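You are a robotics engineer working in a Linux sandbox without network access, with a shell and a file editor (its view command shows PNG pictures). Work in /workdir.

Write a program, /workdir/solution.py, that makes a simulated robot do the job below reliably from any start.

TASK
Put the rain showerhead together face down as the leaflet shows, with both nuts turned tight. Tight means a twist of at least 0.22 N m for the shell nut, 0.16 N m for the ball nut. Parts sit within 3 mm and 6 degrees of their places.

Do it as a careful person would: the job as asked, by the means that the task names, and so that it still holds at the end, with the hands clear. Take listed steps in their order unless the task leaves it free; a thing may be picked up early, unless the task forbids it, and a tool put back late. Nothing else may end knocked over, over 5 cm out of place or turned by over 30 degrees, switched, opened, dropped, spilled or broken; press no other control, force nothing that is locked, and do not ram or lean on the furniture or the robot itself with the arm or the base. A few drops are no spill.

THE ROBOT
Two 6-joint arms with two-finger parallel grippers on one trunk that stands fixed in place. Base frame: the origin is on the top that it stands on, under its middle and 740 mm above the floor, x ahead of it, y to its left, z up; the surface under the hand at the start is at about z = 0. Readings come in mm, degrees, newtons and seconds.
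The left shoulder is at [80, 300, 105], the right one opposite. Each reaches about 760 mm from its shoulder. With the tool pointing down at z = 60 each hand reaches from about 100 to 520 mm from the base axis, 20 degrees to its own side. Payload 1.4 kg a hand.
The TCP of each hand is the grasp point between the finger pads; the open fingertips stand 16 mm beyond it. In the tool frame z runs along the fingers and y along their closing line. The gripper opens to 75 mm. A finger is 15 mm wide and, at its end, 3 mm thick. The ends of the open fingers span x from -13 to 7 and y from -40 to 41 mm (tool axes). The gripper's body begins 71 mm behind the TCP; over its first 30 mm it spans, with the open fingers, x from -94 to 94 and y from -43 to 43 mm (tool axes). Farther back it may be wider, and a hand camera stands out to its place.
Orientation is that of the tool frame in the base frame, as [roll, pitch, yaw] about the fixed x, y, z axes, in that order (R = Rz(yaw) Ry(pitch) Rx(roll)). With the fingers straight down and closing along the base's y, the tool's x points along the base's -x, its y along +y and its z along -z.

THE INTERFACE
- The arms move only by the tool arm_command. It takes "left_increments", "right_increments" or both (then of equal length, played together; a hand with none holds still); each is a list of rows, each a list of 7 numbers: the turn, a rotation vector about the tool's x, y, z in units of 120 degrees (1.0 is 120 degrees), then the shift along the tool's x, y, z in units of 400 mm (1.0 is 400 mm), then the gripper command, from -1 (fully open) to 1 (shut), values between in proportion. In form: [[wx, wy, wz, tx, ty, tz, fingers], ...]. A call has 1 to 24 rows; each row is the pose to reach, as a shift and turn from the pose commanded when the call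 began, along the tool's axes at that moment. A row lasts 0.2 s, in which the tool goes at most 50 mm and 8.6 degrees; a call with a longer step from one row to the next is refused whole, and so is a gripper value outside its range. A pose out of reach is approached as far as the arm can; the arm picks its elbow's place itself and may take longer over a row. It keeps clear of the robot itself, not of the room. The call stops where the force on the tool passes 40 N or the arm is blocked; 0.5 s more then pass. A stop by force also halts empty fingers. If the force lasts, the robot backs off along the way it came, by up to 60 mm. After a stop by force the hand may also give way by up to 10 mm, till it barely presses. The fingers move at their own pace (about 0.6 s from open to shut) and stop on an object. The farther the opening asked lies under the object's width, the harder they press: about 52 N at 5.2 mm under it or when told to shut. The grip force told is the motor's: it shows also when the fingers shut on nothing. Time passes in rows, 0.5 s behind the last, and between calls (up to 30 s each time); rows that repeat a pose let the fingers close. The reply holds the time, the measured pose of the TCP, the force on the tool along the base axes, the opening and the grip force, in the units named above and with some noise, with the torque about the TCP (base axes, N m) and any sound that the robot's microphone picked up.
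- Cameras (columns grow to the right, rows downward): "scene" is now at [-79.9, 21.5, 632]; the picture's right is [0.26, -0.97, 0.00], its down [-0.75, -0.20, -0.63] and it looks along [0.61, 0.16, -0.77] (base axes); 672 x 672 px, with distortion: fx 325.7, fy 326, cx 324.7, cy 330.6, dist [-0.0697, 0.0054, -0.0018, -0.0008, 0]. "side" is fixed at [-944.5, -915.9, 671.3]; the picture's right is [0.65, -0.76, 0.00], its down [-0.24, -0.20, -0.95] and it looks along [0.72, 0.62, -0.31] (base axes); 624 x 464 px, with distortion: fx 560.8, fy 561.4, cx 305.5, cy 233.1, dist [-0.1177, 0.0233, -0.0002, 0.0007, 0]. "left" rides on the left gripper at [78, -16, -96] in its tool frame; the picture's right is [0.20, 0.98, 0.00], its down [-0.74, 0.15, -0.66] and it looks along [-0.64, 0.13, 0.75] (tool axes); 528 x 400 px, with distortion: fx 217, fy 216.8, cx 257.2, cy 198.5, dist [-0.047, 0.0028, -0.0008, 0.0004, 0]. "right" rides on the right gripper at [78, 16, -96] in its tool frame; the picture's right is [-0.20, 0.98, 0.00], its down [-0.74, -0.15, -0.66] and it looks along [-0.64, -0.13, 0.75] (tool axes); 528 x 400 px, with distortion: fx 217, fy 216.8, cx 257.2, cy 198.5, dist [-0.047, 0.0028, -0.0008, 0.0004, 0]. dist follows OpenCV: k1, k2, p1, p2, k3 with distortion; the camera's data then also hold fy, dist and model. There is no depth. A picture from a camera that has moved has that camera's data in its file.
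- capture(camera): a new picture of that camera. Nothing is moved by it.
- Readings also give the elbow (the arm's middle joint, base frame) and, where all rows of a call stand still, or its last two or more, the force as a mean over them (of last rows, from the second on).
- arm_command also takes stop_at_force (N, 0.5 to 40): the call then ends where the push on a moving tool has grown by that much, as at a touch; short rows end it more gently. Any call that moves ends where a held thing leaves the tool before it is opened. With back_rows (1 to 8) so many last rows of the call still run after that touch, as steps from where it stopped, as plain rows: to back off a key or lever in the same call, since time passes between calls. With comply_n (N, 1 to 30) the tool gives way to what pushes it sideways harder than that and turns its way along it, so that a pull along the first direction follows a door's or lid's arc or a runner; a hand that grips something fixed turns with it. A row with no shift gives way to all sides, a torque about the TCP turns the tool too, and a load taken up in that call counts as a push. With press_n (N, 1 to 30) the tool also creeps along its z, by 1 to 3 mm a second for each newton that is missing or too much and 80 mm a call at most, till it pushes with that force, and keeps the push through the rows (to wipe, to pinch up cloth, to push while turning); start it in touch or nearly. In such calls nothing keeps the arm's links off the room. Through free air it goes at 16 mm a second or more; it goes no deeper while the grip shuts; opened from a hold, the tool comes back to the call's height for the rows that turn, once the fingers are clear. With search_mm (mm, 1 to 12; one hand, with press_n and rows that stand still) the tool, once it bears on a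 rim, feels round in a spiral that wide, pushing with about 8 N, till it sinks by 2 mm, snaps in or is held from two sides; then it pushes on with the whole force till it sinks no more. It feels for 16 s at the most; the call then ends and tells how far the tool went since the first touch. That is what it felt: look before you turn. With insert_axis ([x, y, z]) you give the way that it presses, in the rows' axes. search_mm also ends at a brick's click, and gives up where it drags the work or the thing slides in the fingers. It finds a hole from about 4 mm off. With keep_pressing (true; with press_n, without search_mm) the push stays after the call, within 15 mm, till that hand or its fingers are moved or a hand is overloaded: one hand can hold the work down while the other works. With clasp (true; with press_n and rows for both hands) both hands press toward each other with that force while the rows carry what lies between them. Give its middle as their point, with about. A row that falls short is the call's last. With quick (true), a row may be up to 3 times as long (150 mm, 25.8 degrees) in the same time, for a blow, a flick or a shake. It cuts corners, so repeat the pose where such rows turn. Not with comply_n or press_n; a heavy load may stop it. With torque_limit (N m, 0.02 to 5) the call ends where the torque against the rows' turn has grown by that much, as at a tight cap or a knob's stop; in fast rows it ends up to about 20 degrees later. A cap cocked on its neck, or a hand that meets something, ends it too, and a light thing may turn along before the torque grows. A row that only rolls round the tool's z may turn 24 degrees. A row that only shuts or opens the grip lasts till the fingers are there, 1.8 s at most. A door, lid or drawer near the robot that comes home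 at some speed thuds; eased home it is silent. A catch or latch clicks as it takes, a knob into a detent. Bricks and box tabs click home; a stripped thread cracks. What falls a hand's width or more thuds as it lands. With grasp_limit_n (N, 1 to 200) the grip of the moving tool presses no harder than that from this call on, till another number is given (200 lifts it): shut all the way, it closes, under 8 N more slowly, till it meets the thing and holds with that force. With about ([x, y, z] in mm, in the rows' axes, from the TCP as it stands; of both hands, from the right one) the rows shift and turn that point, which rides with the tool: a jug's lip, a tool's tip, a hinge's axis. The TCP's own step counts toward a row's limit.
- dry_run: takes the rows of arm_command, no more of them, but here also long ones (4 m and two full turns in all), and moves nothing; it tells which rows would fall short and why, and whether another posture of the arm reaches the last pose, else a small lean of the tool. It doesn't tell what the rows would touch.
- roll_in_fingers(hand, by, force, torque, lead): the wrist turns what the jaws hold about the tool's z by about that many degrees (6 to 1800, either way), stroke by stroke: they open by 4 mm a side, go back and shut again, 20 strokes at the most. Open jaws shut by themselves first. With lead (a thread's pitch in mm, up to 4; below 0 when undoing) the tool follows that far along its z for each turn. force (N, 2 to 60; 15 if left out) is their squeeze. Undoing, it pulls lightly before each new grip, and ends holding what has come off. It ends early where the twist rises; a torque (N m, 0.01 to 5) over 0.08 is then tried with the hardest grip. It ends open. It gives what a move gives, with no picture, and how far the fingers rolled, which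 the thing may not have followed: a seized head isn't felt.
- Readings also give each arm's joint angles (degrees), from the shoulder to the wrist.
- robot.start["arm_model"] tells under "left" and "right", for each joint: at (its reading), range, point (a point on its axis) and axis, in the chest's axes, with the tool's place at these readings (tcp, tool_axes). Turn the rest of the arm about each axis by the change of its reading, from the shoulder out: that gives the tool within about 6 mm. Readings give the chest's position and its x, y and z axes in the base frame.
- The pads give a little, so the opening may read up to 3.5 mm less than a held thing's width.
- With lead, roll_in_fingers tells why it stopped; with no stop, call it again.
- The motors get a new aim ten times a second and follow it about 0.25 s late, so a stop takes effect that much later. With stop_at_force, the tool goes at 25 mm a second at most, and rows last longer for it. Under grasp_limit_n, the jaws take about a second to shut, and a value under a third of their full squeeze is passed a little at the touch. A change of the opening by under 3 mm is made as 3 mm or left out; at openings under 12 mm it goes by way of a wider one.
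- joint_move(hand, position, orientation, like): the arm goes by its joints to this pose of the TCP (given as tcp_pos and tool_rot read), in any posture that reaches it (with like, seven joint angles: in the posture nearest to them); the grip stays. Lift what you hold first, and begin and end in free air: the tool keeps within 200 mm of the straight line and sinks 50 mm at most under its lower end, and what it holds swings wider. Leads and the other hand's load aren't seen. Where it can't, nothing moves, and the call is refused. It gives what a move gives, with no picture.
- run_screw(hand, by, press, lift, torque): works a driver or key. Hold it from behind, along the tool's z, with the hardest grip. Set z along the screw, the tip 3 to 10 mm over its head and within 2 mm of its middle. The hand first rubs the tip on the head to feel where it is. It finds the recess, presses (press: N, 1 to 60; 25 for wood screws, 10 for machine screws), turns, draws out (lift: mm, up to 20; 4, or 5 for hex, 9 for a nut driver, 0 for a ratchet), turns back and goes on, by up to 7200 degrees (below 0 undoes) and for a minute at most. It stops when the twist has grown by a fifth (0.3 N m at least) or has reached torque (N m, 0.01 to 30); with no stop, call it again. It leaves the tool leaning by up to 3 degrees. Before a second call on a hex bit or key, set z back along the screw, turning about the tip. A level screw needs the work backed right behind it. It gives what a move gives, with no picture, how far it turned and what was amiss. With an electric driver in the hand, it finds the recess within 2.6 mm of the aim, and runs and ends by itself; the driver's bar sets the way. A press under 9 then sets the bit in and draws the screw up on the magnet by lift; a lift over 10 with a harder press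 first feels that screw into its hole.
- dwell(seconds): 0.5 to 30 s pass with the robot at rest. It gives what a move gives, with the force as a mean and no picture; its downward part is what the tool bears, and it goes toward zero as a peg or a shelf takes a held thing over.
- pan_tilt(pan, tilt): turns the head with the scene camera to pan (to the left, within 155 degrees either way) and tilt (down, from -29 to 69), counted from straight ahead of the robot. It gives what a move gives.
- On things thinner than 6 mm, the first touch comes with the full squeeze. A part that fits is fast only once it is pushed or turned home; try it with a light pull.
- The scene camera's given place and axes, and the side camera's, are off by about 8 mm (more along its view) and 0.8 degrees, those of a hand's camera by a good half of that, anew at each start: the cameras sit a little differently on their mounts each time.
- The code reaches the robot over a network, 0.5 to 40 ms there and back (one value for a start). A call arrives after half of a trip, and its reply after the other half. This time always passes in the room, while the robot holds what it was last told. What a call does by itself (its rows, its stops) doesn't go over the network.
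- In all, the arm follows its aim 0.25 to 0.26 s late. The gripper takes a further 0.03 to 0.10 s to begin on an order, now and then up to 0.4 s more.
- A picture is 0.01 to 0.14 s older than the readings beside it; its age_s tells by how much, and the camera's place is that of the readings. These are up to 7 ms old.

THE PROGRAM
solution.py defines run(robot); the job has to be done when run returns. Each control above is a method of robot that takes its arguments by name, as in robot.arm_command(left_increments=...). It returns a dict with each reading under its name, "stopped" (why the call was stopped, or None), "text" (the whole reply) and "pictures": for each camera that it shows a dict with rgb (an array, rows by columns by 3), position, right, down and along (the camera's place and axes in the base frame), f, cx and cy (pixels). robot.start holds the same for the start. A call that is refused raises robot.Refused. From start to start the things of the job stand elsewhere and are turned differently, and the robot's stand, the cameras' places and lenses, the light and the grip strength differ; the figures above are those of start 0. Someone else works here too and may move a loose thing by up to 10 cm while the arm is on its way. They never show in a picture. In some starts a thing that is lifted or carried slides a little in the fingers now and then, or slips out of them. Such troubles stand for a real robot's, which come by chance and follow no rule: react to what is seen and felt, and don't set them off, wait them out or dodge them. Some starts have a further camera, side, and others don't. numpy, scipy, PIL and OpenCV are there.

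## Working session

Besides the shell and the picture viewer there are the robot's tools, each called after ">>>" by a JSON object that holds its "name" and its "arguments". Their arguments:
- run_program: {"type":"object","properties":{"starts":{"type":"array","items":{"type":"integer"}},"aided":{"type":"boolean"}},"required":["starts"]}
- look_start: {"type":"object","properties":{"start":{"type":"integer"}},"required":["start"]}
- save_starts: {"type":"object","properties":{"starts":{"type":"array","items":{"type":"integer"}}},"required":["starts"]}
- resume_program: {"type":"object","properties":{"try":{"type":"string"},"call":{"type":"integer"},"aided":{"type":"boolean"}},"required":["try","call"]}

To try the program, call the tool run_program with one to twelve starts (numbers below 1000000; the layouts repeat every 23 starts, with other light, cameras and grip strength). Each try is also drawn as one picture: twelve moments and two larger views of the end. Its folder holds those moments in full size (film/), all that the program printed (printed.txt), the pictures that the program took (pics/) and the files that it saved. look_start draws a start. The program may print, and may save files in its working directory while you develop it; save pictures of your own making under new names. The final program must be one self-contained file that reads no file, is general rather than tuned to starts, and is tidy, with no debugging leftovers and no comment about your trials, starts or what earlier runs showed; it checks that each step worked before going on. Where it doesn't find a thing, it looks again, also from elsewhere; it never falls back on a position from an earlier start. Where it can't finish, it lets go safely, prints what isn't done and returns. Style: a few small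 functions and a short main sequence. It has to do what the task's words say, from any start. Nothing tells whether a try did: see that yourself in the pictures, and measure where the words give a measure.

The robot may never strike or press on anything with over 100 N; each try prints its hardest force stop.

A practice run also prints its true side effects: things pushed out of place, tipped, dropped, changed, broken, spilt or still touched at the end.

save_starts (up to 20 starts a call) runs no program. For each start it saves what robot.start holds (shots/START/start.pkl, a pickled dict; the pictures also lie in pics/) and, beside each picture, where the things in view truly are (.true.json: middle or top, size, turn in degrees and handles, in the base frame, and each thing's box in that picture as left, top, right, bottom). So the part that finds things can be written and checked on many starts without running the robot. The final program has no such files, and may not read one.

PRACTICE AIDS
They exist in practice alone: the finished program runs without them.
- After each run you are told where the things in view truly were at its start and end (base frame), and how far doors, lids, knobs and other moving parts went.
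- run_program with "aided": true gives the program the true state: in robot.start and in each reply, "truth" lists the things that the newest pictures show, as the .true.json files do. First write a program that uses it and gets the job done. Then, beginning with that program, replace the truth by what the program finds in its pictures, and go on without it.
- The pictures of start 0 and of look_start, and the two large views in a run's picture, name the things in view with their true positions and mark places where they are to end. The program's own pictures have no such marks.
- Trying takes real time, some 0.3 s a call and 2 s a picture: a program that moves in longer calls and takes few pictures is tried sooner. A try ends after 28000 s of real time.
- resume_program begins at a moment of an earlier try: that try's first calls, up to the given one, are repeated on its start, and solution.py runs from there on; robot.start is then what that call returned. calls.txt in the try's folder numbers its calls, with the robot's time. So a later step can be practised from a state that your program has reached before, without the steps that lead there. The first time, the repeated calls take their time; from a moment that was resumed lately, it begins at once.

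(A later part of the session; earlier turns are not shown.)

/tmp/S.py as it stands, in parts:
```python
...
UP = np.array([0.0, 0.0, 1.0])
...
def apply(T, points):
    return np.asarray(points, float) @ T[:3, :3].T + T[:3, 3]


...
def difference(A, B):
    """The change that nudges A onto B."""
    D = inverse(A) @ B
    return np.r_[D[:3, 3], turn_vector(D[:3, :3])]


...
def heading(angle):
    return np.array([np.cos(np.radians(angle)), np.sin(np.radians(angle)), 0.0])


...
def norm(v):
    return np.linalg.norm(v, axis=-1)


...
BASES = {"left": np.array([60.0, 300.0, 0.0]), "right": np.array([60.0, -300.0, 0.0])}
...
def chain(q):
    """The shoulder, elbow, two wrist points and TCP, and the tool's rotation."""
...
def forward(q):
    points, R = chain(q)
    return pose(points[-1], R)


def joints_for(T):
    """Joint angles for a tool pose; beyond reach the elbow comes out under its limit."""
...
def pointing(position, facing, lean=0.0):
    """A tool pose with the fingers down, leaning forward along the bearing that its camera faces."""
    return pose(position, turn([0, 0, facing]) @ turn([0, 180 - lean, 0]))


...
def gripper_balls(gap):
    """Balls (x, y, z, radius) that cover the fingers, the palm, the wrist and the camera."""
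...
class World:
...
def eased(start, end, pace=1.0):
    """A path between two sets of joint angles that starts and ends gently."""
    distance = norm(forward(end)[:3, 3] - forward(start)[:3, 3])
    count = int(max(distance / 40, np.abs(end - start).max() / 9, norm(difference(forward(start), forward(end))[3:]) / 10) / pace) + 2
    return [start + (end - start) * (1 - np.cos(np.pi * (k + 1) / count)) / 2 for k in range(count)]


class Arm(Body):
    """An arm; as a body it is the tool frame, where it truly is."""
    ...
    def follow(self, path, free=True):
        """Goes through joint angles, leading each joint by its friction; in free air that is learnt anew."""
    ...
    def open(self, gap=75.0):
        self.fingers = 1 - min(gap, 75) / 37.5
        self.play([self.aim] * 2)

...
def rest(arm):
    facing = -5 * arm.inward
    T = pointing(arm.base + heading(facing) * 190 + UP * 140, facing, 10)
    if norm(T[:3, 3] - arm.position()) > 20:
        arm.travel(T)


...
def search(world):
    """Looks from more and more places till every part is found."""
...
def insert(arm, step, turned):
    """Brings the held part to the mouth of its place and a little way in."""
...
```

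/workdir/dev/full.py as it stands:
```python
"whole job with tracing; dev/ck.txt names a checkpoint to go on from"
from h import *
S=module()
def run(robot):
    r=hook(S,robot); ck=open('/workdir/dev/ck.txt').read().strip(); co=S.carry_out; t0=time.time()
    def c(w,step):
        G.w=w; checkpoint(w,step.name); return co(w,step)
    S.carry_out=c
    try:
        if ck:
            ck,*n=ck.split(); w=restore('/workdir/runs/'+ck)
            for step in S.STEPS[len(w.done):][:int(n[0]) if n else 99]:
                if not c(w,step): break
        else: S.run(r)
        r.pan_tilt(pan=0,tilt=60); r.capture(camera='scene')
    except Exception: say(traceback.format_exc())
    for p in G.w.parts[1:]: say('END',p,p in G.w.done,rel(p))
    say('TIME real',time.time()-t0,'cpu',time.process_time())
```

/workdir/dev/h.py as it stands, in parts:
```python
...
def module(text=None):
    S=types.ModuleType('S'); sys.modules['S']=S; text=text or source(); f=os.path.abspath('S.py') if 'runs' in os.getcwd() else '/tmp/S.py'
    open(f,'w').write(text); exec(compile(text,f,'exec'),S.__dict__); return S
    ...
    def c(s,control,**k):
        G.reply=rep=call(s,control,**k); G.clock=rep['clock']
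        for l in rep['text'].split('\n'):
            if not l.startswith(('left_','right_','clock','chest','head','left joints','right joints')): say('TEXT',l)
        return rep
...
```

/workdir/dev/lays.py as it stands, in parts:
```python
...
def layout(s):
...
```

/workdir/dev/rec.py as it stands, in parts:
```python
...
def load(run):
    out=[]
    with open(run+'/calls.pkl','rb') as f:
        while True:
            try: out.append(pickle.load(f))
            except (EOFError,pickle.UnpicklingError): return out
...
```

```bash
cd /workdir && cat > /tmp/a.py <<'E'
import sys; sys.path.insert(0,'/workdir/dev')
from selfc import *
def d(q,gap=75):
    b=gripper_balls(gap); c=apply(forward(q),b[:,:3]); L=np.linspace(*chain(q)[0][:2],16)
    up=(norm(c[:,None]-L).min(1)-b[:,3]); ba=np.maximum(norm(c[:,:2]),0)-b[:,3]
    return up.min(),up.argmin(),ba.min(),ba.argmin()
for q,_ in sorted(B['base'],key=lambda e:d(e[0])[0])[::2]:
    T=forward(q); print(q.round(),f'r{norm(T[:2,3]):.0f} z{T[2,3]:.0f} sum{q[2]+q[3]:.0f}',np.round(d(q)))
print(np.round(d(np.array([58,-33,144,55,12,55.]))))
for r,tw,lean in((134,105,0),(134,0,0),(134,60,0),(134,90,15),(134,90,25),(134,0,-15),(110,0,-15),(110,0,-25),(160,0,0),(160,60,0),(160,0,-10),(180,0,0),(200,0,15)):
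    q=joints_for(pointing([r,0,26],tw,lean)); print(r,tw,lean,q.round(),np.round(d(q)))
E
python /tmp/a.py; cat > /tmp/b.py <<'E'
import sys; sys.path.insert(0,'/workdir/dev')
from h import *
from lays import layout
for s in range(23):
    L=sorted((min(np.hypot(t['centre'][0]-60,t['centre'][1]-y) for y in(300,-300)),t['name'],t['centre'][:2]) for t in layout(s)); print(s,[(round(a),b,c) for a,b,c in L[:1]+L[-2:]])
E
python /tmp/b.py
```

```text
{'base': 78, 'pole': 89, 'arm': 144}
[ 14. -36. 139.  77.   0.  14.] r75 z84 sum216 [ 7. 25.  1. 25.]
[-32. -44. 141.  60.   9.  16.] r143 z88 sum201 [11. 25.  2. 25.]
[ 83. -28. 139.  66.   0.  14.] r116 z63 sum205 [13. 25.  6. 25.]
[ 72. -32. 139.  71.   0.  19.] r100 z73 sum210 [17. 25.  6. 25.]
[ 28. -33. 138.  62.   2.   8.] r141 z79 sum200 [19. 25.  9. 25.]
[ 95. -57. 147.  68.  19.  38.] r103 z71 sum216 [23. 25. 23. 25.]
[-35. -38. 132.  74.  -2.  -9.] r116 z113 sum205 [ 24.  24. -15.  24.]
[-28. -41. 135.  66.   2.   3.] r137 z108 sum201 [25. 25. -1. 25.]
[-30. -35. 133.  70.  -0.  -3.] r128 z104 sum203 [26. 24. -1. 24.]
[  6. -31. 134.  72.   0. -18.] r115 z92 sum206 [29. 24. 11. 24.]
[ 27. -32. 133.  66.  -2.  -9.] r144 z98 sum199 [31. 24. 13. 24.]
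[ 50. -44. 145.  68.   9.  35.] r101 z62 sum213 [33. 25. 31. 25.]
[-20. -29. 133.  64.  -3. -12.] r151 z90 sum197 [34. 24. 22. 24.]
[ 63. -20. 133.  63.   0.  -2.] r151 z70 sum196 [35. 24. 35. 24.]
[-22. -26. 135.  68.   0. -21.] r130 z79 sum203 [35. 24. 26. 24.]
[ 15. -37. 133.  62.  -5.  -9.] r160 z110 sum195 [36. 24. 17. 24.]
[ 75. -25. 139.  65.   0.  26.] r124 z59 sum204 [36. 25. 34. 25.]
[-27. -34. 136.  69.  -6. -28.] r127 z89 sum204 [40. 24. 28. 24.]
[-32. -33. 135.  78.   0.  29.] r92 z96 sum213 [42. 25. 28. 25.]
[ 65. -35. 137.  64. -15. -33.] r146 z87 sum201 [42. 24. 38. 24.]
[-33. -47. 137.  83. -27. -70.] r94 z106 sum220 [44.  8. 34. 12.]
[ -2. -32. 140.  71.   0. -65.] r123 z70 sum211 [44.  8. 62. 12.]
[ 46. -35. 134.  78.   9.  60.] r111 z95 sum212 [45.  9. 55. 13.]
[-15. -36. 133.  80.   0.  36.] r99 z108 sum212 [46.  5. 44. 25.]
[ 84. -40. 138.  74.  11.  50.] r108 z86 sum212 [46.  9. 56. 13.]
[ 71. -43. 141.  72.  10.  41.] r102 z80 sum213 [46.  9. 43. 25.]
[-37. -39. 135.  78.  -9. -47.] r101 z101 sum213 [46.  4. 52. 12.]
[ 91. -35. 130.  81.   0. -27.] r96 z116 sum212 [47. 24. 25. 24.]
[ 67. -35. 133.  78.   0.  41.] r105 z104 sum211 [47.  5. 55. 25.]
[ 17. -35. 139.  72. -12. -63.] r121 z77 sum210 [47.  8. 62. 12.]
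[ 80. -32. 135.  76.   0.  36.] r103 z92 sum211 [48.  5. 46. 25.]
[-24. -33. 129.  84.   0. -27.] r92 z121 sum212 [49. 24. 25. 24.]
[-12. -31. 140.  69.   0. -44.] r116 z68 sum209 [49.  8. 66. 24.]
[-37. -34. 142.  66.  12.  59.] r124 z59 sum209 [49. 13. 68. 13.]
[ 49. -30. 141.  67.   0. -50.] r126 z62 sum207 [51. 12. 71. 12.]
[ 48. -27. 143.  63.   0.  67.] r141 z46 sum206 [60. 13. 79. 13.]
[ 63. -54. 159.  19.  21.  13.] r232 z87 sum178 [63. 25. 75. 25.]
[ 70. -28. 137.  67.   0. -40.] r132 z73 sum204 [69.  8. 64. 24.]
[ 82. -25. 135.  68.   0. -47.] r140 z75 sum203 [72.  8. 84. 24.]
[79. 13. 93. 25.]
134 105 0 [ 19. -30. 149.  61.  -0. -86.] [52. 14. 67. 14.]
134 0 0 [  0. -17. 142.  55.  -0.   0.] [15. 24. 27. 24.]
134 60 0 [ 14. -22. 145.  57.  -0. -46.] [69. 12. 81. 24.]
134 90 15 [ -0. -30. 148.  62. -15. -90.] [56. 14. 72. 12.]
134 90 25 [ -13.  -26.  147.   65.  -24. -104.] [55. 14. 72. 14.]
134 0 -15 [  0.  -0. 133.  62.  -0.   0.] [38. 24. 57. 24.]
110 0 -15 [  0.  -6. 138.  63.  -0.   0.] [19. 24. 33. 24.]
110 0 -25 [  0.   5. 133.  67.  -0.   0.] [31. 24. 55. 24.]
160 0 0 [  0. -11. 137.  53.  -0.   0.] [37. 24. 53. 24.]
160 60 0 [ 12. -15. 141.  54.  -0. -48.] [ 92.  24. 102.  24.]
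160 0 -10 [  0.   0. 131.  59.  -0.   0.] [52. 24. 72. 24.]
180 0 0 [  0.  -6. 133.  53.  -0.   0.] [55. 24. 72. 24.]
200 0 15 [  0. -17. 141.  41.  -0.   0.] [48. 24. 68. 24.]
0 [(192, 'nozzle pad', [211.0, -181.0]), (504, 'ball seat', [551.0, -188.0]), (523, 'flow limiter', [490.0, -3.0])]
1 [(207, 'inlet strainer', [238.0, 405.0]), (514, 'jet ring', [525.0, 80.0]), (548, 'back shell', [582.0, 466.0])]
2 [(161, 'nozzle pad', [218.0, -267.0]), (536, 'shell nut', [511.0, 11.0]), (649, 'nozzle pad', [643.0, -585.0])]
3 [(169, 'stem seal', [151.0, -158.0]), (554, 'ball joint', [611.0, 242.0]), (599, 'back shell', [551.0, 643.0])]
4 [(134, 'nozzle pad', [179.0, -238.0]), (503, 'ball seat', [563.0, -318.0]), (550, 'jet ring', [535.0, -23.0])]
5 [(165, 'shell nut', [209.0, 228.0]), (466, 'nozzle pad', [489.0, 117.0]), (471, 'stem seal', [461.0, -52.0])]
6 [(159, 'shell nut', [197.0, 220.0]), (554, 'nozzle pad', [551.0, 44.0]), (560, 'back shell', [589.0, 484.0])]
7 [(111, 'ball seat', [106.0, -199.0]), (529, 'stem seal', [581.0, 211.0]), (659, 'back shell', [707.0, 427.0])]
8 [(182, 'nozzle pad', [155.0, 145.0]), (463, 'shell nut', [503.0, 167.0]), (504, 'stem seal', [483.0, -26.0])]
9 [(169, 'flow limiter', [212.0, -226.0]), (504, 'ball joint', [539.0, 143.0]), (598, 'back shell', [594.0, 569.0])]
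10 [(183, 'spreader disc', [228.0, 372.0]), (561, 'ball seat', [567.0, 59.0]), (601, 'back shell', [640.0, 456.0])]
11 [(131, 'inlet strainer', [191.0, 296.0]), (502, 'flow limiter', [544.0, -165.0]), (555, 'nozzle pad', [538.0, -583.0])]
12 [(123, 'ball seat', [124.0, -195.0]), (534, 'flow limiter', [521.0, -30.0]), (560, 'back shell', [549.0, 572.0])]
13 [(157, 'stem seal', [201.0, 232.0]), (521, 'nozzle pad', [562.0, 162.0]), (652, 'back shell', [553.0, 727.0])]
14 [(204, 'nozzle pad', [155.0, -119.0]), (648, 'inlet strainer', [674.0, 508.0]), (766, 'back shell', [822.0, 379.0])]
15 [(132, 'nozzle pad', [127.0, -186.0]), (534, 'shell nut', [591.0, 353.0]), (550, 'ball joint', [609.0, 273.0])]
16 [(163, 'ball seat', [184.0, -194.0]), (555, 'ball joint', [609.0, 216.0]), (639, 'back shell', [681.0, 452.0])]
17 [(169, 'spreader disc', [168.0, 170.0]), (542, 'shell nut', [557.0, 84.0]), (552, 'stem seal', [612.0, -318.0])]
18 [(141, 'ball seat', [75.0, 160.0]), (508, 'nozzle pad', [536.0, -122.0]), (560, 'back shell', [440.0, 711.0])]
19 [(146, 'nozzle pad', [78.0, 155.0]), (630, 'shell nut', [689.0, 328.0]), (703, 'back shell', [740.0, 480.0])]
20 [(114, 'nozzle pad', [152.0, -233.0]), (536, 'inlet strainer', [538.0, 542.0]), (589, 'ball seat', [587.0, -37.0])]
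21 [(206, 'flow limiter', [43.0, 95.0]), (627, 'inlet strainer', [540.0, 704.0]), (749, 'back shell', [808.0, 344.0])]
22 [(128, 'nozzle pad', [158.0, -217.0]), (511, 'shell nut', [542.0, 130.0]), (545, 'inlet strainer', [591.0, 177.0])]
```

```bash
cd /workdir && grep -n "out of reach\|TEXT" runs/041_start4/trace.txt | head -5 | cut -c1-400; grep -n "choose_grasp" runs/041_start4/trace.txt | tail -9 | cut -c1-200
```

```text
244: 208  290    TEXT right hand out of reach, approached as far as the arm can: row 12 (row 12: the arm would meet the robot's body; short by 3.0 mm and 3.0 degrees)
245: 209  291   !travel Trouble('the right arm stopped: out of reach')
255: 216  304    TEXT right hand out of reach, approached as far as the arm can: row 3 (row 3: the arm would meet the robot's body; short by 9.0 mm and 1.0 degrees)
256: 217  305   !poise Trouble('the right arm stopped: out of reach')
266: 224  318    TEXT right hand out of reach, approached as far as the arm can: row 3 (row 3: the arm would meet the robot's body; short by 5.0 mm and 0.0 degrees)
163: 143  200  choose_grasp nozzle_pad (15,25,0,35) . = (21.39,45.21,25,R) [0]
201: 170  236  choose_grasp nozzle_pad (15,25,0,35) . = (12.73,10.64,15,L) [0]
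241: 206  281  choose_grasp nozzle_pad (15,25,0,35) . = (20.38,132.24,0,R) [0]
250: 213  299  choose_grasp nozzle_pad (15,25,0,35) . = (20.44,132.24,0,R) [0]
261: 221  313  choose_grasp nozzle_pad (15,25,0,35) . = (20.43,132.19,0,R) [0]
272: 229  327  choose_grasp nozzle_pad (15,25,0,35) . = (20.46,132.32,0,R) [0]
283: 237  341  choose_grasp nozzle_pad (15,25,0,35) . = (20.43,132.25,0,R) [0]
294: 245  354  choose_grasp nozzle_pad (15,25,0,35) . = (20.38,132.25,0,R) [0]
305: 253  368  choose_grasp nozzle_pad (15,25,0,35) . = (20.40,132.29,0,R) [0]
```

```bash
cd /workdir && grep -l dry_run dev/*.py; cat $(grep -l dry_run dev/*.py | head -1); cat dev/rec.py; python - <<'E'
import pickle
o=pickle.load(open('/workdir/dev/probe.pkl','rb'))
for e in o[:8]: print(e[4][:500])
E
```

```text
"""dev only: wraps the robot and logs every call"""
import pickle, time
class Rec:
    def __init__(s,robot):
        s._r=robot; s.start=robot.start; s.Refused=robot.Refused; s.n=0; s.truth=robot.start.get('truth')
        s.f=open('calls.pkl','wb'); s.t0=time.time(); s.note('start',s._slim(robot.start))
    def _slim(s,r):
        d={k:v for k,v in r.items() if k!='pictures'}
        d['pictures']={c:{k:v for k,v in p.items() if k!='rgb'} for c,p in r.get('pictures',{}).items()}
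        return d
    def note(s,tag,data):
        pickle.dump(dict(n=s.n,name=tag,data=data,t=time.time()-s.t0),s.f); s.f.flush()
    def __getattr__(s,name):
        fn=getattr(s._r,name)
        def call(**kw):
            s.n+=1
            r=fn(**kw)
            if r.get('truth') is not None: s.truth=r['truth']
            s.note(name,dict(args=kw,reply=s._slim(r)))
            for p in r.get('pictures',{}).values(): p['n']=s.n
            return r
        return call
def load(run):
    out=[]
    with open(run+'/calls.pkl','rb') as f:
        while True:
            try: out.append(pickle.load(f))
            except (EOFError,pickle.UnpicklingError): return out
def pics(run,want=None):
    "pictures with the last readings before them"
    import cv2,glob,os
    files=sorted(glob.glob(run+'/pics/*.png'),key=lambda f:int(os.path.basename(f).split('_')[0])); files=[f for f in files if not os.path.basename(f).startswith('000_')]
    L=load(run); last=L[0]['data']; out=[]; hist=[last]; tag=None; files=files[-sum(e['name']=='capture' for e in L):]
    for e in L[1:]:
        if e['name']=='tag': tag=e['data']
        if not isinstance(e['data'],dict) or 'reply' not in e['data']: continue
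        r=e['data']['reply']
        if 'clock' in r: last=r; hist.append(r)
        if e['name']=='capture':
            c=e['data']['args']['camera']; p=dict(r['pictures'][c]); p['n']=e['n']
            f=files[len(out)]; assert c in os.path.basename(f)
            if want is None or want(e['n'],tag,c): p['rgb']=cv2.imread(f)[...,::-1].copy()
            out.append(dict(cam=c,pic=p,read=last,hist=hist[-12:],file=f,truth=r.get('truth'),n=e['n'],tag=tag))
    return out
every row is in reach
right hand would fall short: row 24 (row 24: the arm would meet the robot's body; short by 5.0 mm and 1.0 degrees; no clear posture reaches the last pose from here; it does with the tool turned by [-15.0, 3.0, 0.0] degrees about the base axes)
right hand would fall short: row 19, 20, 21, 22, 23, 24 (row 19: the arm would meet the robot's body; short by 3.0 mm and 1.0 degrees; no clear posture reaches the last pose from here; it does with the tool turned by [-15.0, 3.0, 0.0] degrees about the base axes)
every row is in reach
right hand would fall short: row 14, 15, 16, 17, 18, 19, 20, 21, 22, 23, 24 (row 14: the arm would meet the robot's body; short by 5.0 mm and 1.0 degrees; no clear posture reaches the last pose from here; it does with the tool turned by [-11.0, 26.0, -11.0] degrees about the base axes)
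right hand would fall short: row 19, 20, 21, 22, 23, 24 (row 19: the arm would meet the robot's body; short by 3.0 mm and 1.0 degrees; no clear posture reaches the last pose from here; it does with the tool turned by [-14.0, 3.0, -5.0] degrees about the base axes)
right hand would fall short: row 24 (row 24: the arm would meet the robot's body; short by 7.0 mm and 4.0 degrees; no clear posture reaches the last pose from here)
right hand would fall short: row 1, 2, 3, 4, 5, 6, 7, 8, 9, 10, 11, 12, 13, 14, 15, 16, 17, 18, 19, 20, 21, 22, 23, 24 (row 1: the arm would meet the robot's body; short by 4.0 mm and 2.0 degrees; no clear posture reaches the last pose from here)
```

```bash
cd /workdir && cat > dev/probe2.py <<'E'
from h import *
S=module(); globals().update({k:v for k,v in vars(S).items() if k[0]!='_' and k!='run'})
def run(robot):
    w=World(); L,R=[Arm(w,robot,h) for h in BASES]; rest(L); rest(R); out=[]
    for sw in (0,40,80):
        R.follow(eased(R.q,joints_for(pointing(heading(sw)*200+UP*130,sw-50*(sw>60),-5))))
        for tw in range(-105,106,15):
            for lean in (-30,-20,-10,0,15,25):
                for z in (18,45,85):
                    qs=[joints_for(pointing(heading(sw)*r+UP*z,sw+tw,lean)) for r in np.linspace(200,86,20)]
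                    qs=[*np.linspace(R.aim,qs[0],6)[1:-1],*qs]
                    st=np.array([difference(forward(R.aim),forward(q)) for q in qs])
                    try: t=robot.dry_run(right_increments=np.c_[st[:,3:]/120,st[:,:3]/400,np.full(24,-.3)].tolist())['text']
                    except robot.Refused as e: t='REFUSED '+str(e)
                    out.append((sw,tw,lean,z,qs,t))
        pickle.dump(out,open('/workdir/dev/probe2.pkl','wb'))
E
cat > solution.py <<'E'
import sys; sys.path.insert(0,'/workdir/dev')
from probe2 import run
E
```

```text
(no output)
```

>>> {"name": "run_program", "arguments": {"starts": [0]}}

```text
start 0: the program ran to its end; ended at 21 s after 815 calls; force stops 0; side effects: none; picture: runs/042_start0/film.png
truly, at the start (base frame, mm): face plate middle [323.0, 190.0, 38.0], turned -17.0 degrees; nozzle pad middle [359.0, 17.0, 10.0], turned -28.0 degrees; nozzle pad middle [315.0, -261.0, 10.0], turned -72.0 degrees; nozzle pad middle [401.0, -191.0, 10.0], turned 173.0 degrees; nozzle pad middle [211.0, -181.0, 10.0], turned -58.0 degrees; nozzle pad middle [508.0, -92.0, 10.0], turned 169.0 degrees; nozzle pad middle [224.0, 28.0, 10.0], turned -143.0 degrees; jet ring middle [471.0, 76.0, 4.0], turned -144.0 degrees; spreader disc middle [208.0, 426.0, 7.0], turned -156.0 degrees; stem seal middle [196.0, -78.0, 4.0], turned 14.0 degrees; back shell middle [317.0, 733.0, 17.0], turned 1.0 degrees; flow limiter middle [490.0, -3.0, 6.0], turned -94.0 degrees; ball seat middle [551.0, -188.0, 5.0], turned 93.0 degrees; ball joint middle [471.0, 449.0, 20.0], turned 122.0 degrees; inlet strainer middle [286.0, 608.0, 8.0], turned -172.0 degrees; shell nut middle [524.0, 317.0, 5.0], turned -86.0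 degrees
truly, at the end (base frame, mm): face plate middle [323.0, 190.0, 38.0], turned -17.0 degrees; nozzle pad middle [359.0, 17.0, 10.0], turned -28.0 degrees; nozzle pad middle [315.0, -261.0, 10.0], turned -72.0 degrees; nozzle pad middle [401.0, -191.0, 10.0], turned 173.0 degrees; nozzle pad middle [211.0, -181.0, 10.0], turned -58.0 degrees; nozzle pad middle [508.0, -92.0, 10.0], turned 169.0 degrees; nozzle pad middle [224.0, 28.0, 10.0], turned -143.0 degrees; jet ring middle [471.0, 76.0, 4.0], turned -144.0 degrees; spreader disc middle [208.0, 426.0, 7.0], turned -156.0 degrees; stem seal middle [196.0, -78.0, 4.0], turned 14.0 degrees; back shell middle [317.0, 733.0, 17.0], turned 1.0 degrees; flow limiter middle [490.0, -3.0, 6.0], turned -94.0 degrees; ball seat middle [551.0, -188.0, 5.0], turned 93.0 degrees; ball joint middle [471.0, 449.0, 20.0], turned 122.0 degrees; inlet strainer middle [286.0, 608.0, 8.0], turned -172.0 degrees; shell nut middle [524.0, 317.0, 5.0], turned -86.0 degrees
```

```bash
cd /workdir && cat > solution.py <<'E'
import sys; sys.path.insert(0,'/workdir/dev')
from full import run
E
cat > /tmp/a.py <<'E'
import sys; sys.path.insert(0,'/workdir/dev')
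from h import *
import re
S=module(); globals().update({k:v for k,v in vars(S).items() if k[0]!='_'})
o=pickle.load(open('/workdir/dev/probe2.pkl','rb')); D={}
for sw,tw,lean,z,qs,t in o:
    m=re.search(r'\(row (\d+): (.{30})',t)
    if not m: D[sw,tw,lean,z]=' ok ' if 'every' in t else ' ?? '; continue
    k=int(m[1])-1; D[sw,tw,lean,z]=f'{200-6*(k-4):3d}'+('b' if 'meet' in m[2] else 'j')
for sw,z in((0,18),(0,85),(40,45),(80,45)):
    print(sw,z)
    for lean in (-30,-20,-10,0,15,25): print(f'{lean:4d}',*[D[sw,tw,lean,z] for tw in range(-105,106,15)])
E
python /tmp/a.py
```

```text
0 18
 -30 122b 110b  92b  ok   ok   ok   86b  98b 104b 104b 104b  98b  92b 110b 122b
 -20 122b 116b 104b  86b  ok   ok   98b 116b 122b 122b 116b  98b 104b 116b 122b
 -10 128b 122b 116b  98b  ok   ok  110b 140b 140b 140b 116b  98b 116b 116b 122b
   0 128b 122b 122b 110b  92b  98b 128b 158b 158b 152b 122b 110b 122b 122b 128b
  15 128b 128b 128b 122b 110b 116b 158b 188b 188b 170b 116b 122b 122b 122b 134b
  25 128j 122b 128b 128b 116b 110b 170b 200b 200b 170b 110b 122b 122b 128b 128b
0 85
 -30 122b 110b 104b  98b  92b  ok   ok   ok   86b  ok   92b  98b 104b 110b 122b
 -20 122b 110b 104b  98b  92b  ok   ok   86b  92b  86b  92b  98b 104b 110b 116b
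 -10 122b 110b 110b 104b  92b  ok   ok   98b 104b  92b  92b 104b 110b 110b 116b
   0 122b 116b 110b 104b  92b  ok   ok  110b 116b 104b  92b 104b 110b 110b 116b
  15 116b 116b 116b 110b  98b  86b  ok  158b 158b 134b 104b 116b 116b 116b 116b
  25 128j 116b 122b 116b 104b  86b 128b 182b 182b 146b 110b 122b 122b 116b 122j
40 45
 -30 128b 116b 104b  86b  ok   ok   86b  98b 104b 110b 110b 116b 122b 140b 164b
 -20 128b 122b 110b  92b  ok   ok   86b 104b 110b 110b 110b 116b 122b 134b 146b
 -10 128b 122b 116b 104b  86b  ok   98b 128b 134b 128b 110b 110b 122b 128b 128b
   0 128b 128b 122b 116b  98b  ok  116b 146b 152b 146b 110b 116b 122b 122b 128b
  15 128b 128b 128b 128b 116b  98b 146b 182b 182b 164b 122b 128b 128b 128b 128b
  25 128j 122b 134b 134b 122b 116b 164b 200b 200b 176b 122b 134b 134b 128b 128j
80 45
 -30 158b 152b 152b 146b 134b 116b 104b 194b 200b 206b 206b 212b 212b 206b 206b
 -20 158b 152b 146b 146b 128b 116b  98b 110b 200b 206b 206b 206b 200b 200b 206b
 -10 152b 152b 146b 140b 128b 110b  98b 128b 200b 200b 140b 146b 200b 200b 164b
   0 152b 152b 146b 140b 122b 104b 116b 146b 152b 140b 140b 152b 152b 152b 158b
  15 152b 152b 152b 146b 128b 110b 146b 182b 182b 158b 146b 152b 152b 152b 158b
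  25 152b 158b 152b 146b 134b 116b 164b 200b 200b 176b 146b 152b 152b 152b 152b
```

```bash
cd /workdir && cat > /tmp/a.py <<'E'
import sys; sys.path.insert(0,'/workdir/dev')
from h import *
import re
S=module(); globals().update({k:v for k,v in vars(S).items() if k[0]!='_'})
o=pickle.load(open('/workdir/dev/probe2.pkl','rb')); D={}
def own(q,side=1):
    b=np.array([(-44,0,-60,52),(-44,0,-110,45),(87,16*side,-106,22),(0,0,0,9)]); c=apply(forward(q),b[:,:3]); L=np.vstack([np.linspace(*chain(q)[0][:2],16),np.linspace([0,0,0],[0,0,80],4)])
    return norm(c[:,None]-L).min(1),norm((c+BASES['right'])[:,:2])
R=[]
for sw,tw,lean,z,qs,t in o:
    m=re.search(r'\(row (\d+): (.{30})',t)
    if m and 'meet' in m[2] and int(m[1])>5:
        q=(qs[int(m[1])-1]+qs[int(m[1])-2])/2; R.append((sw,tw,lean,z,*q,*np.concatenate(own(q))))
R=np.array(R); pickle.dump(R,open('/tmp/R.pkl','wb'))
np.set_printoptions(precision=0)
for r in R[(R[:,0]==0)&(R[:,3]==18)&np.isin(R[:,2],(-20,15))]: print(r.astype(int))
for r in R[(R[:,0]==80)&(R[:,3]==45)&np.isin(R[:,2],(-20,15))][::2]: print(r.astype(int))
E
python /tmp/a.py
```

```text
[   0 -105  -20   18  -43  -20  152   57  -17   59  114  109  152  125  397  410  335  352]
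[   0 -105   15   18    0  -28  148   63   14  105  108  112  186  131  374  365  306  355]
[  0 -90 -20  18 -39 -14 148  58 -15  48 123 122 137 119 403 419 320 349]
[  0 -90  15  18   0 -29 149  60  14  90 115 116 169 131 378 367 279 355]
[  0 -75 -20  18 -35 -11 146  59 -12  37 125 128 114 107 403 420 304 343]
[  0 -75  15  18   0 -31 150  57  14  74 122 119 148 131 381 369 258 355]
[  0 -60 -20  18 -31 -10 146  61  -9  26 120 125  87  89 396 413 288 334]
[  0 -60  15  18   0 -34 151  55  12  59 122 116 122 125 379 366 242 352]
[  0 -45  15  18   0 -39 153  55  10  44 115 107  93 113 372 359 234 346]
[  0 -30  15  18   0 -38 153  52   7  29 124 115  70 119 373 361 247 349]
[  0 -15 -20  18  -7  -1 139  62  -2   7 148 158  52 101 385 398 298 340]
[  0 -15  15  18   0 -26 148  43   3  14 168 157  58 161 394 383 281 372]
[  0   0 -20  18   0   2 134  62   0   0 167 177  54 119 384 395 313 349]
[  0   0  15  18   0 -18 143  39   0   0 198 187  62 191 408 400 316 391]
[  0  15 -20  18   6   3 133  62   2  -7 171 181  54 125 374 382 326 352]
[  0  15  15  18   0 -18 143  39  -3 -14 197 187  61 191 403 397 342 391]
[  0  30 -20  18  13   2 135  61   5 -15 167 177  58 125 359 363 338 352]
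[  0  30  15  18   0 -22 146  43  -7 -29 177 168  64 173 384 382 365 379]
[  0  45 -20  18  20  -1 138  60   8 -23 155 163  64 119 339 338 348 349]
[  0  45  15  18   0 -37 153  53 -10 -44 120 113  68 119 343 346 378 349]
[  0  60 -20  18  29  -8 144  60   9 -28 130 136  64 101 312 306 353 340]
[  0  60  15  18   0 -34 151  55 -12 -59 122 116  95 125 340 346 405 352]
[  0  75 -20  18  35 -11 146  59  12 -37 125 128  84 107 301 291 367 343]
[  0  75  15  18   0 -33 151  58 -14 -74 116 113 120 125 334 342 427 352]
[  0  90 -20  18  39 -14 148  58  15 -48 123 122 108 119 297 284 381 349]
[  0  90  15  18   0 -31 150  61 -14 -90 109 110 142 125 329 340 444 352]
[  0 105 -20  18  43 -20 152  57  17 -59 114 109 127 125 293 277 392 352]
[   0  105   15   18    0  -26  148   62  -14 -105  114  118  171  137  333  345  462  358]
[  80 -105  -20   45   45  -17  143   60  -18   68  138  142  189  156  221  236  120  166]
[ 80 -90 -20  45  47 -11 139  62 -16  55 148 156 171 150 216 230 131 171]
[ 80 -75 -20  45  51  -6 136  64 -14  44 156 168 151 144 208 220 146 175]
[ 80 -60 -20  45  56  -2 132  66 -11  35 168 181 135 143 195 203 158 175]
[ 80 -45 -20  45  60  -2 132  67  -8  24 161 176 105 127 190 193 187 189]
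[ 80 -30 -20  45  66  -2 132  68  -5  15 156 172  81 116 181 179 211 199]
[ 80 -15 -20  45  72  -5 135  69  -2   7 142 160  55 100 177 170 239 215]
[ 80   0 -20  45  80  -1 132  69   0   0 155 172  52 110 156 144 237 204]
[ 80  15  15  45  79 -21 139  47  -3 -14 191 187  58 175 127 138 245 149]
[ 80  45  15  45  79 -30 143  55 -10 -44 149 150  80 142 148 161 288 175]
[ 80  75  15  45  79 -26 141  60 -14 -74 144 150 139 147 149 159 276 171]
[  80  105   15   45   79  -22  139   66  -14 -105  136  149  191  153  156  160  248  166]
```

```bash
cd /workdir && cat > /tmp/a.py <<'E'
import sys; sys.path.insert(0,'/workdir/dev')
from h import *
S=module(); globals().update({k:v for k,v in vars(S).items() if k[0]!='_'})
R=pickle.load(open('/tmp/R.pkl','rb'))
b=np.array([(-44,0,-60,52),(-44,0,-160,45),(87,16,-106,22),(0,0,0,9)])
for r in R[(R[:,0]==80)&(R[:,3]!=45)&np.isin(R[:,2],(-30,15))&(abs(R[:,1])>40)][::3]:
    q=r[4:10]; print(r[:4].astype(int),*(apply(forward(q),b[:,:3])+BASES['right']).astype(int), (chain(q)[0][2]+BASES['right']).astype(int))
im=cv2.imread('start0/pics/000_side.png'); cv2.imwrite('m1.png',cv2.resize(im[60:400,130:520],None,fx=2.2,fy=2.2,interpolation=cv2.INTER_CUBIC))
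E
python /tmp/a.py
```

```text
[  80 -105  -30   18] [ 150 -164   47] [ 196 -185  134] [  75 -111  153] [  89 -135   18] [ 212 -175  211]
[  80 -105   15   85] [ 105 -194  154] [  81 -183  250] [ -13 -121  164] [  80 -182   85] [  81 -177  330]
[ 80 -90  15  18] [ 115 -140   87] [  90 -135  183] [ -18 -100   97] [  88 -135   18] [  88 -135  264]
[ 80 -75 -30  85] [ 146 -188  114] [ 196 -184  201] [  54 -180  220] [  78 -194   85] [ 223 -163  273]
[ 80 -60 -30  18] [ 146 -147   47] [ 193 -130  134] [  56 -163  153] [  82 -170   18] [ 217 -103  206]
[ 80 -60  15  85] [ 104 -179  154] [  80 -188  250] [ -30 -211  164] [  79 -188   85] [  77 -198  330]
[ 80 -45  15  18] [ 106 -143   87] [  85 -158  183] [ -15 -210   97] [  84 -159   18] [  82 -173  262]
[80 45 15 85] [  63 -172  154] [  77 -193  250] [ 129 -295  164] [  78 -194   85] [  76 -208  329]
[80 75 15 18] [  64 -124   87] [  88 -135  183] [ 183 -197   97] [  88 -135   18] [  88 -140  263]
[80 90 15 85] [  54 -178  154] [  79 -182  250] [ 187 -217  164] [  80 -182   85] [  81 -182  331]
```

View /workdir/m1.png

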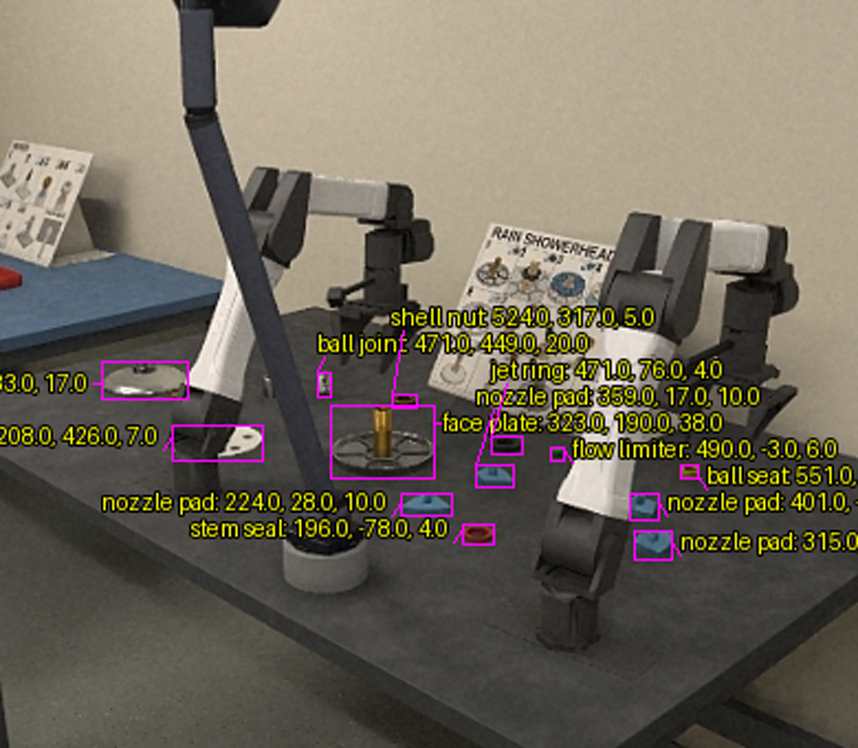

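```bash
cd /workdir && cat > /tmp/a.py <<'E'
import sys; sys.path.insert(0,'/workdir/dev')
from selfc import *
R=pickle.load(open('/tmp/R.pkl','rb')); Q=np.vstack([R[:,4:10],[q for q,_ in B['base']+B['pole']]])
T=np.array([forward(q) for q in Q]); A=np.array([chain(q)[0][:2] for q in Q])
def seg(c,a,b):
    d=b-a; t=np.clip(((c-a)*d).sum(-1)/(d*d).sum(-1),0,1); return norm(c-a-t[...,None]*d)
def parts(x,n):
    s=x[8:].reshape(n,4); c=np.einsum('tij,nj->tni',T[:,:3,:3],s[:,:3])+T[:,None,:3,3]
    return np.array([seg(c,A[:,None,0],A[:,None,1])-40,seg(c,np.array([x[0],-x[1],x[2]]),np.array([x[0],x[1],x[2]]))-x[3],seg(c,np.zeros(3),np.array([0,0,x[4]]))-x[5],seg(c,np.array([-60,300,0.]),np.array([-60+x[7],300,400]))-x[6]])-s[:,3]
rng=np.random.default_rng(0)
for n in (3,4):
    s0=np.array([(87,16,-106,22),(-44,0,-60,60),(-10,0,-10,30),(-44,0,-160,45)])[:n]
    best=min((least_squares(lambda x:parts(x,n).min((0,2)),np.r_[0,70,10,50,80,50,45,-30,(s0+rng.normal(size=s0.shape)*8).ravel()],loss='soft_l1',f_scale=2,max_nfev=80) for _ in range(10)),key=lambda r:r.cost)
    print(best.x[:8].round(),best.x[8:].reshape(n,4).round().tolist(),np.percentile(best.fun,[0,2,16,84,98,100]))
    P=parts(best.x,n).transpose(1,0,2).reshape(len(Q),-1); print(np.bincount(P.argmin(1),minlength=4*n).reshape(4,n))
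    for k in np.argsort(-best.fun)[:5]: print(Q[k].round(),T[k,:3,3].round(),best.fun[k].round())
E
python /tmp/a.py
```

```text
{'base': 78, 'pole': 89, 'arm': 144}
[ -18.   56.   28.   61.   99.   42.   56. -169.] [[84.0, 20.0, -134.0, 24.0], [-30.0, 1.0, -65.0, 72.0], [-3.0, -34.0, -13.0, 22.0]] [-38.3 -18.9  -5.3   4.6  10.1  23. ]
[[205 318  45]
 [  2 106  71]
 [  0   0   0]
 [ 19  70   0]]
[ 75. -30. 137.  66.  -9. -47.] [ 41. 134.  74.] 23.0
[ 82. -25. 135.  68.   0. -47.] [ 52. 131.  75.] 23.0
[ 70. -28. 137.  67.   0. -40.] [ 71. 112.  73.] 20.0
[ 80.  -3. 131.  52.   0.  -2.] [ 35. 193.  24.] 19.0
[ 90.   4.  97.  78.   0. -40.] [ 28. 262. 138.] 15.0
[  -4.   67.   40.   44.  122.   51.   54. -163.] [[87.0, 20.0, -133.0, 21.0], [-8.0, -45.0, -65.0, 27.0], [-26.0, 1.0, -55.0, 68.0], [-80.0, 60.0, -127.0, 34.0]] [-33.  -21.1  -5.3   4.2   9.8  19.7]
[[166  91 229   1]
 [  2  10 174   1]
 [ 31  26  13   3]
 [ 17   0  52  20]]
[ 53.   7. 129.  70. -16.  30.] [ 26. 147.  45.] 20.0
[ 48.   3. 132.  67. -20.  39.] [ 27. 153.  45.] 17.0
[ 57.  -2. 132.  66. -12.  35.] [ 26. 147.  45.] 17.0
[ 70. -28. 137.  67.   0. -40.] [ 71. 112.  73.] 17.0
[ 75. -30. 137.  66.  -9. -47.] [ 41. 134.  74.] 17.0
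```

```bash
cd /workdir
for r in 040 041; do python dev/moved.py $r; done 2>&1 | cut -c1-170 | head -50
```

```text
040_start0
   551-552 stem seal(held) [231 -6 79]>[230 -7 42] t1
040_start1
040_start2
   188-189 spreader disc [186 81 7]>[187 92 7] t0
   218-219 face plate(held) [232 7 43]>[271 -27 40] t2
   218-219 spreader disc [187 92 7]>[195 83 7] t0
040_start3
040_start4
040_start5
   88-89 jet ring(held) [ 378 -291 6]>[ 376 -362 4] t0
   411-412 stem seal(held) [230 -2 79]>[230 -2 46] t1
041_start0
   253-254 nozzle pad [ 315 -261 10]>[ 281 -217 10] t0
   407-408 nozzle pad(held) [175 -4 13]>[258 -55 20] t22
   407-408 nozzle pad(held) [198 40 21]>[253 34 13] t0
   596-597 stem seal(held) [232 -13 79]>[230 -11 43] t2
   771-772 nozzle pad(held) [208 -55 13]>[268 22 13] t0
   771-772 nozzle pad [204 32 13]>[185 -5 13] t0
   771-772 nozzle pad [253 34 13]>[219 32 13] t0
   772-773 nozzle pad(held) [249 -62 13]>[277 -28 13] t0
   809-810 nozzle pad(held) [241 -62 13]>[279 -24 13] t0
   809-810 nozzle pad [277 -28 13]>[243 -58 13] t0
041_start1
   532-533 stem seal [228 -3 56]>[229 -4 30] t0
   935-936 nozzle pad(held) [229 -52 13]>[276 -14 13] t0
   935-936 nozzle pad [272 -26 13]>[239 -46 13] t0
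041_start2
   117-118 nozzle pad [ 218 -267 10]>[ 273 -248 10] t0
   440-441 stem seal(held) [230 5 78]>[230 4 52] t2
   612-613 nozzle pad(held) [187 -20 13]>[191 37 13] t0
   1102-1103 nozzle pad(held) [185 -12 13]>[211 58 13] t0
   1102-1103 nozzle pad [273 -22 13]>[199 -27 13] t0
041_start3
   219-220 nozzle pad [ 360 -222 10]>[ 422 -221 10] t0
   221-222 nozzle pad [ 422 -221 10]>[ 458 -220 10] t0
   348-349 nozzle pad [ 456 -285 10]>[ 459 -282 10] t0
041_start4
041_start5
   174-175 nozzle pad [489 117 10]>[424 122 10] t0
   383-384 stem seal(held) [232 -2 81]>[231 -2 45] t1
   735-736 nozzle pad(held) [277 -18 13]>[259 54 13] t0
   735-736 nozzle pad [271 34 13]>[281 11 13] t0
   180-752 ball nut [449 539 16]>[232 12 83] t0
```

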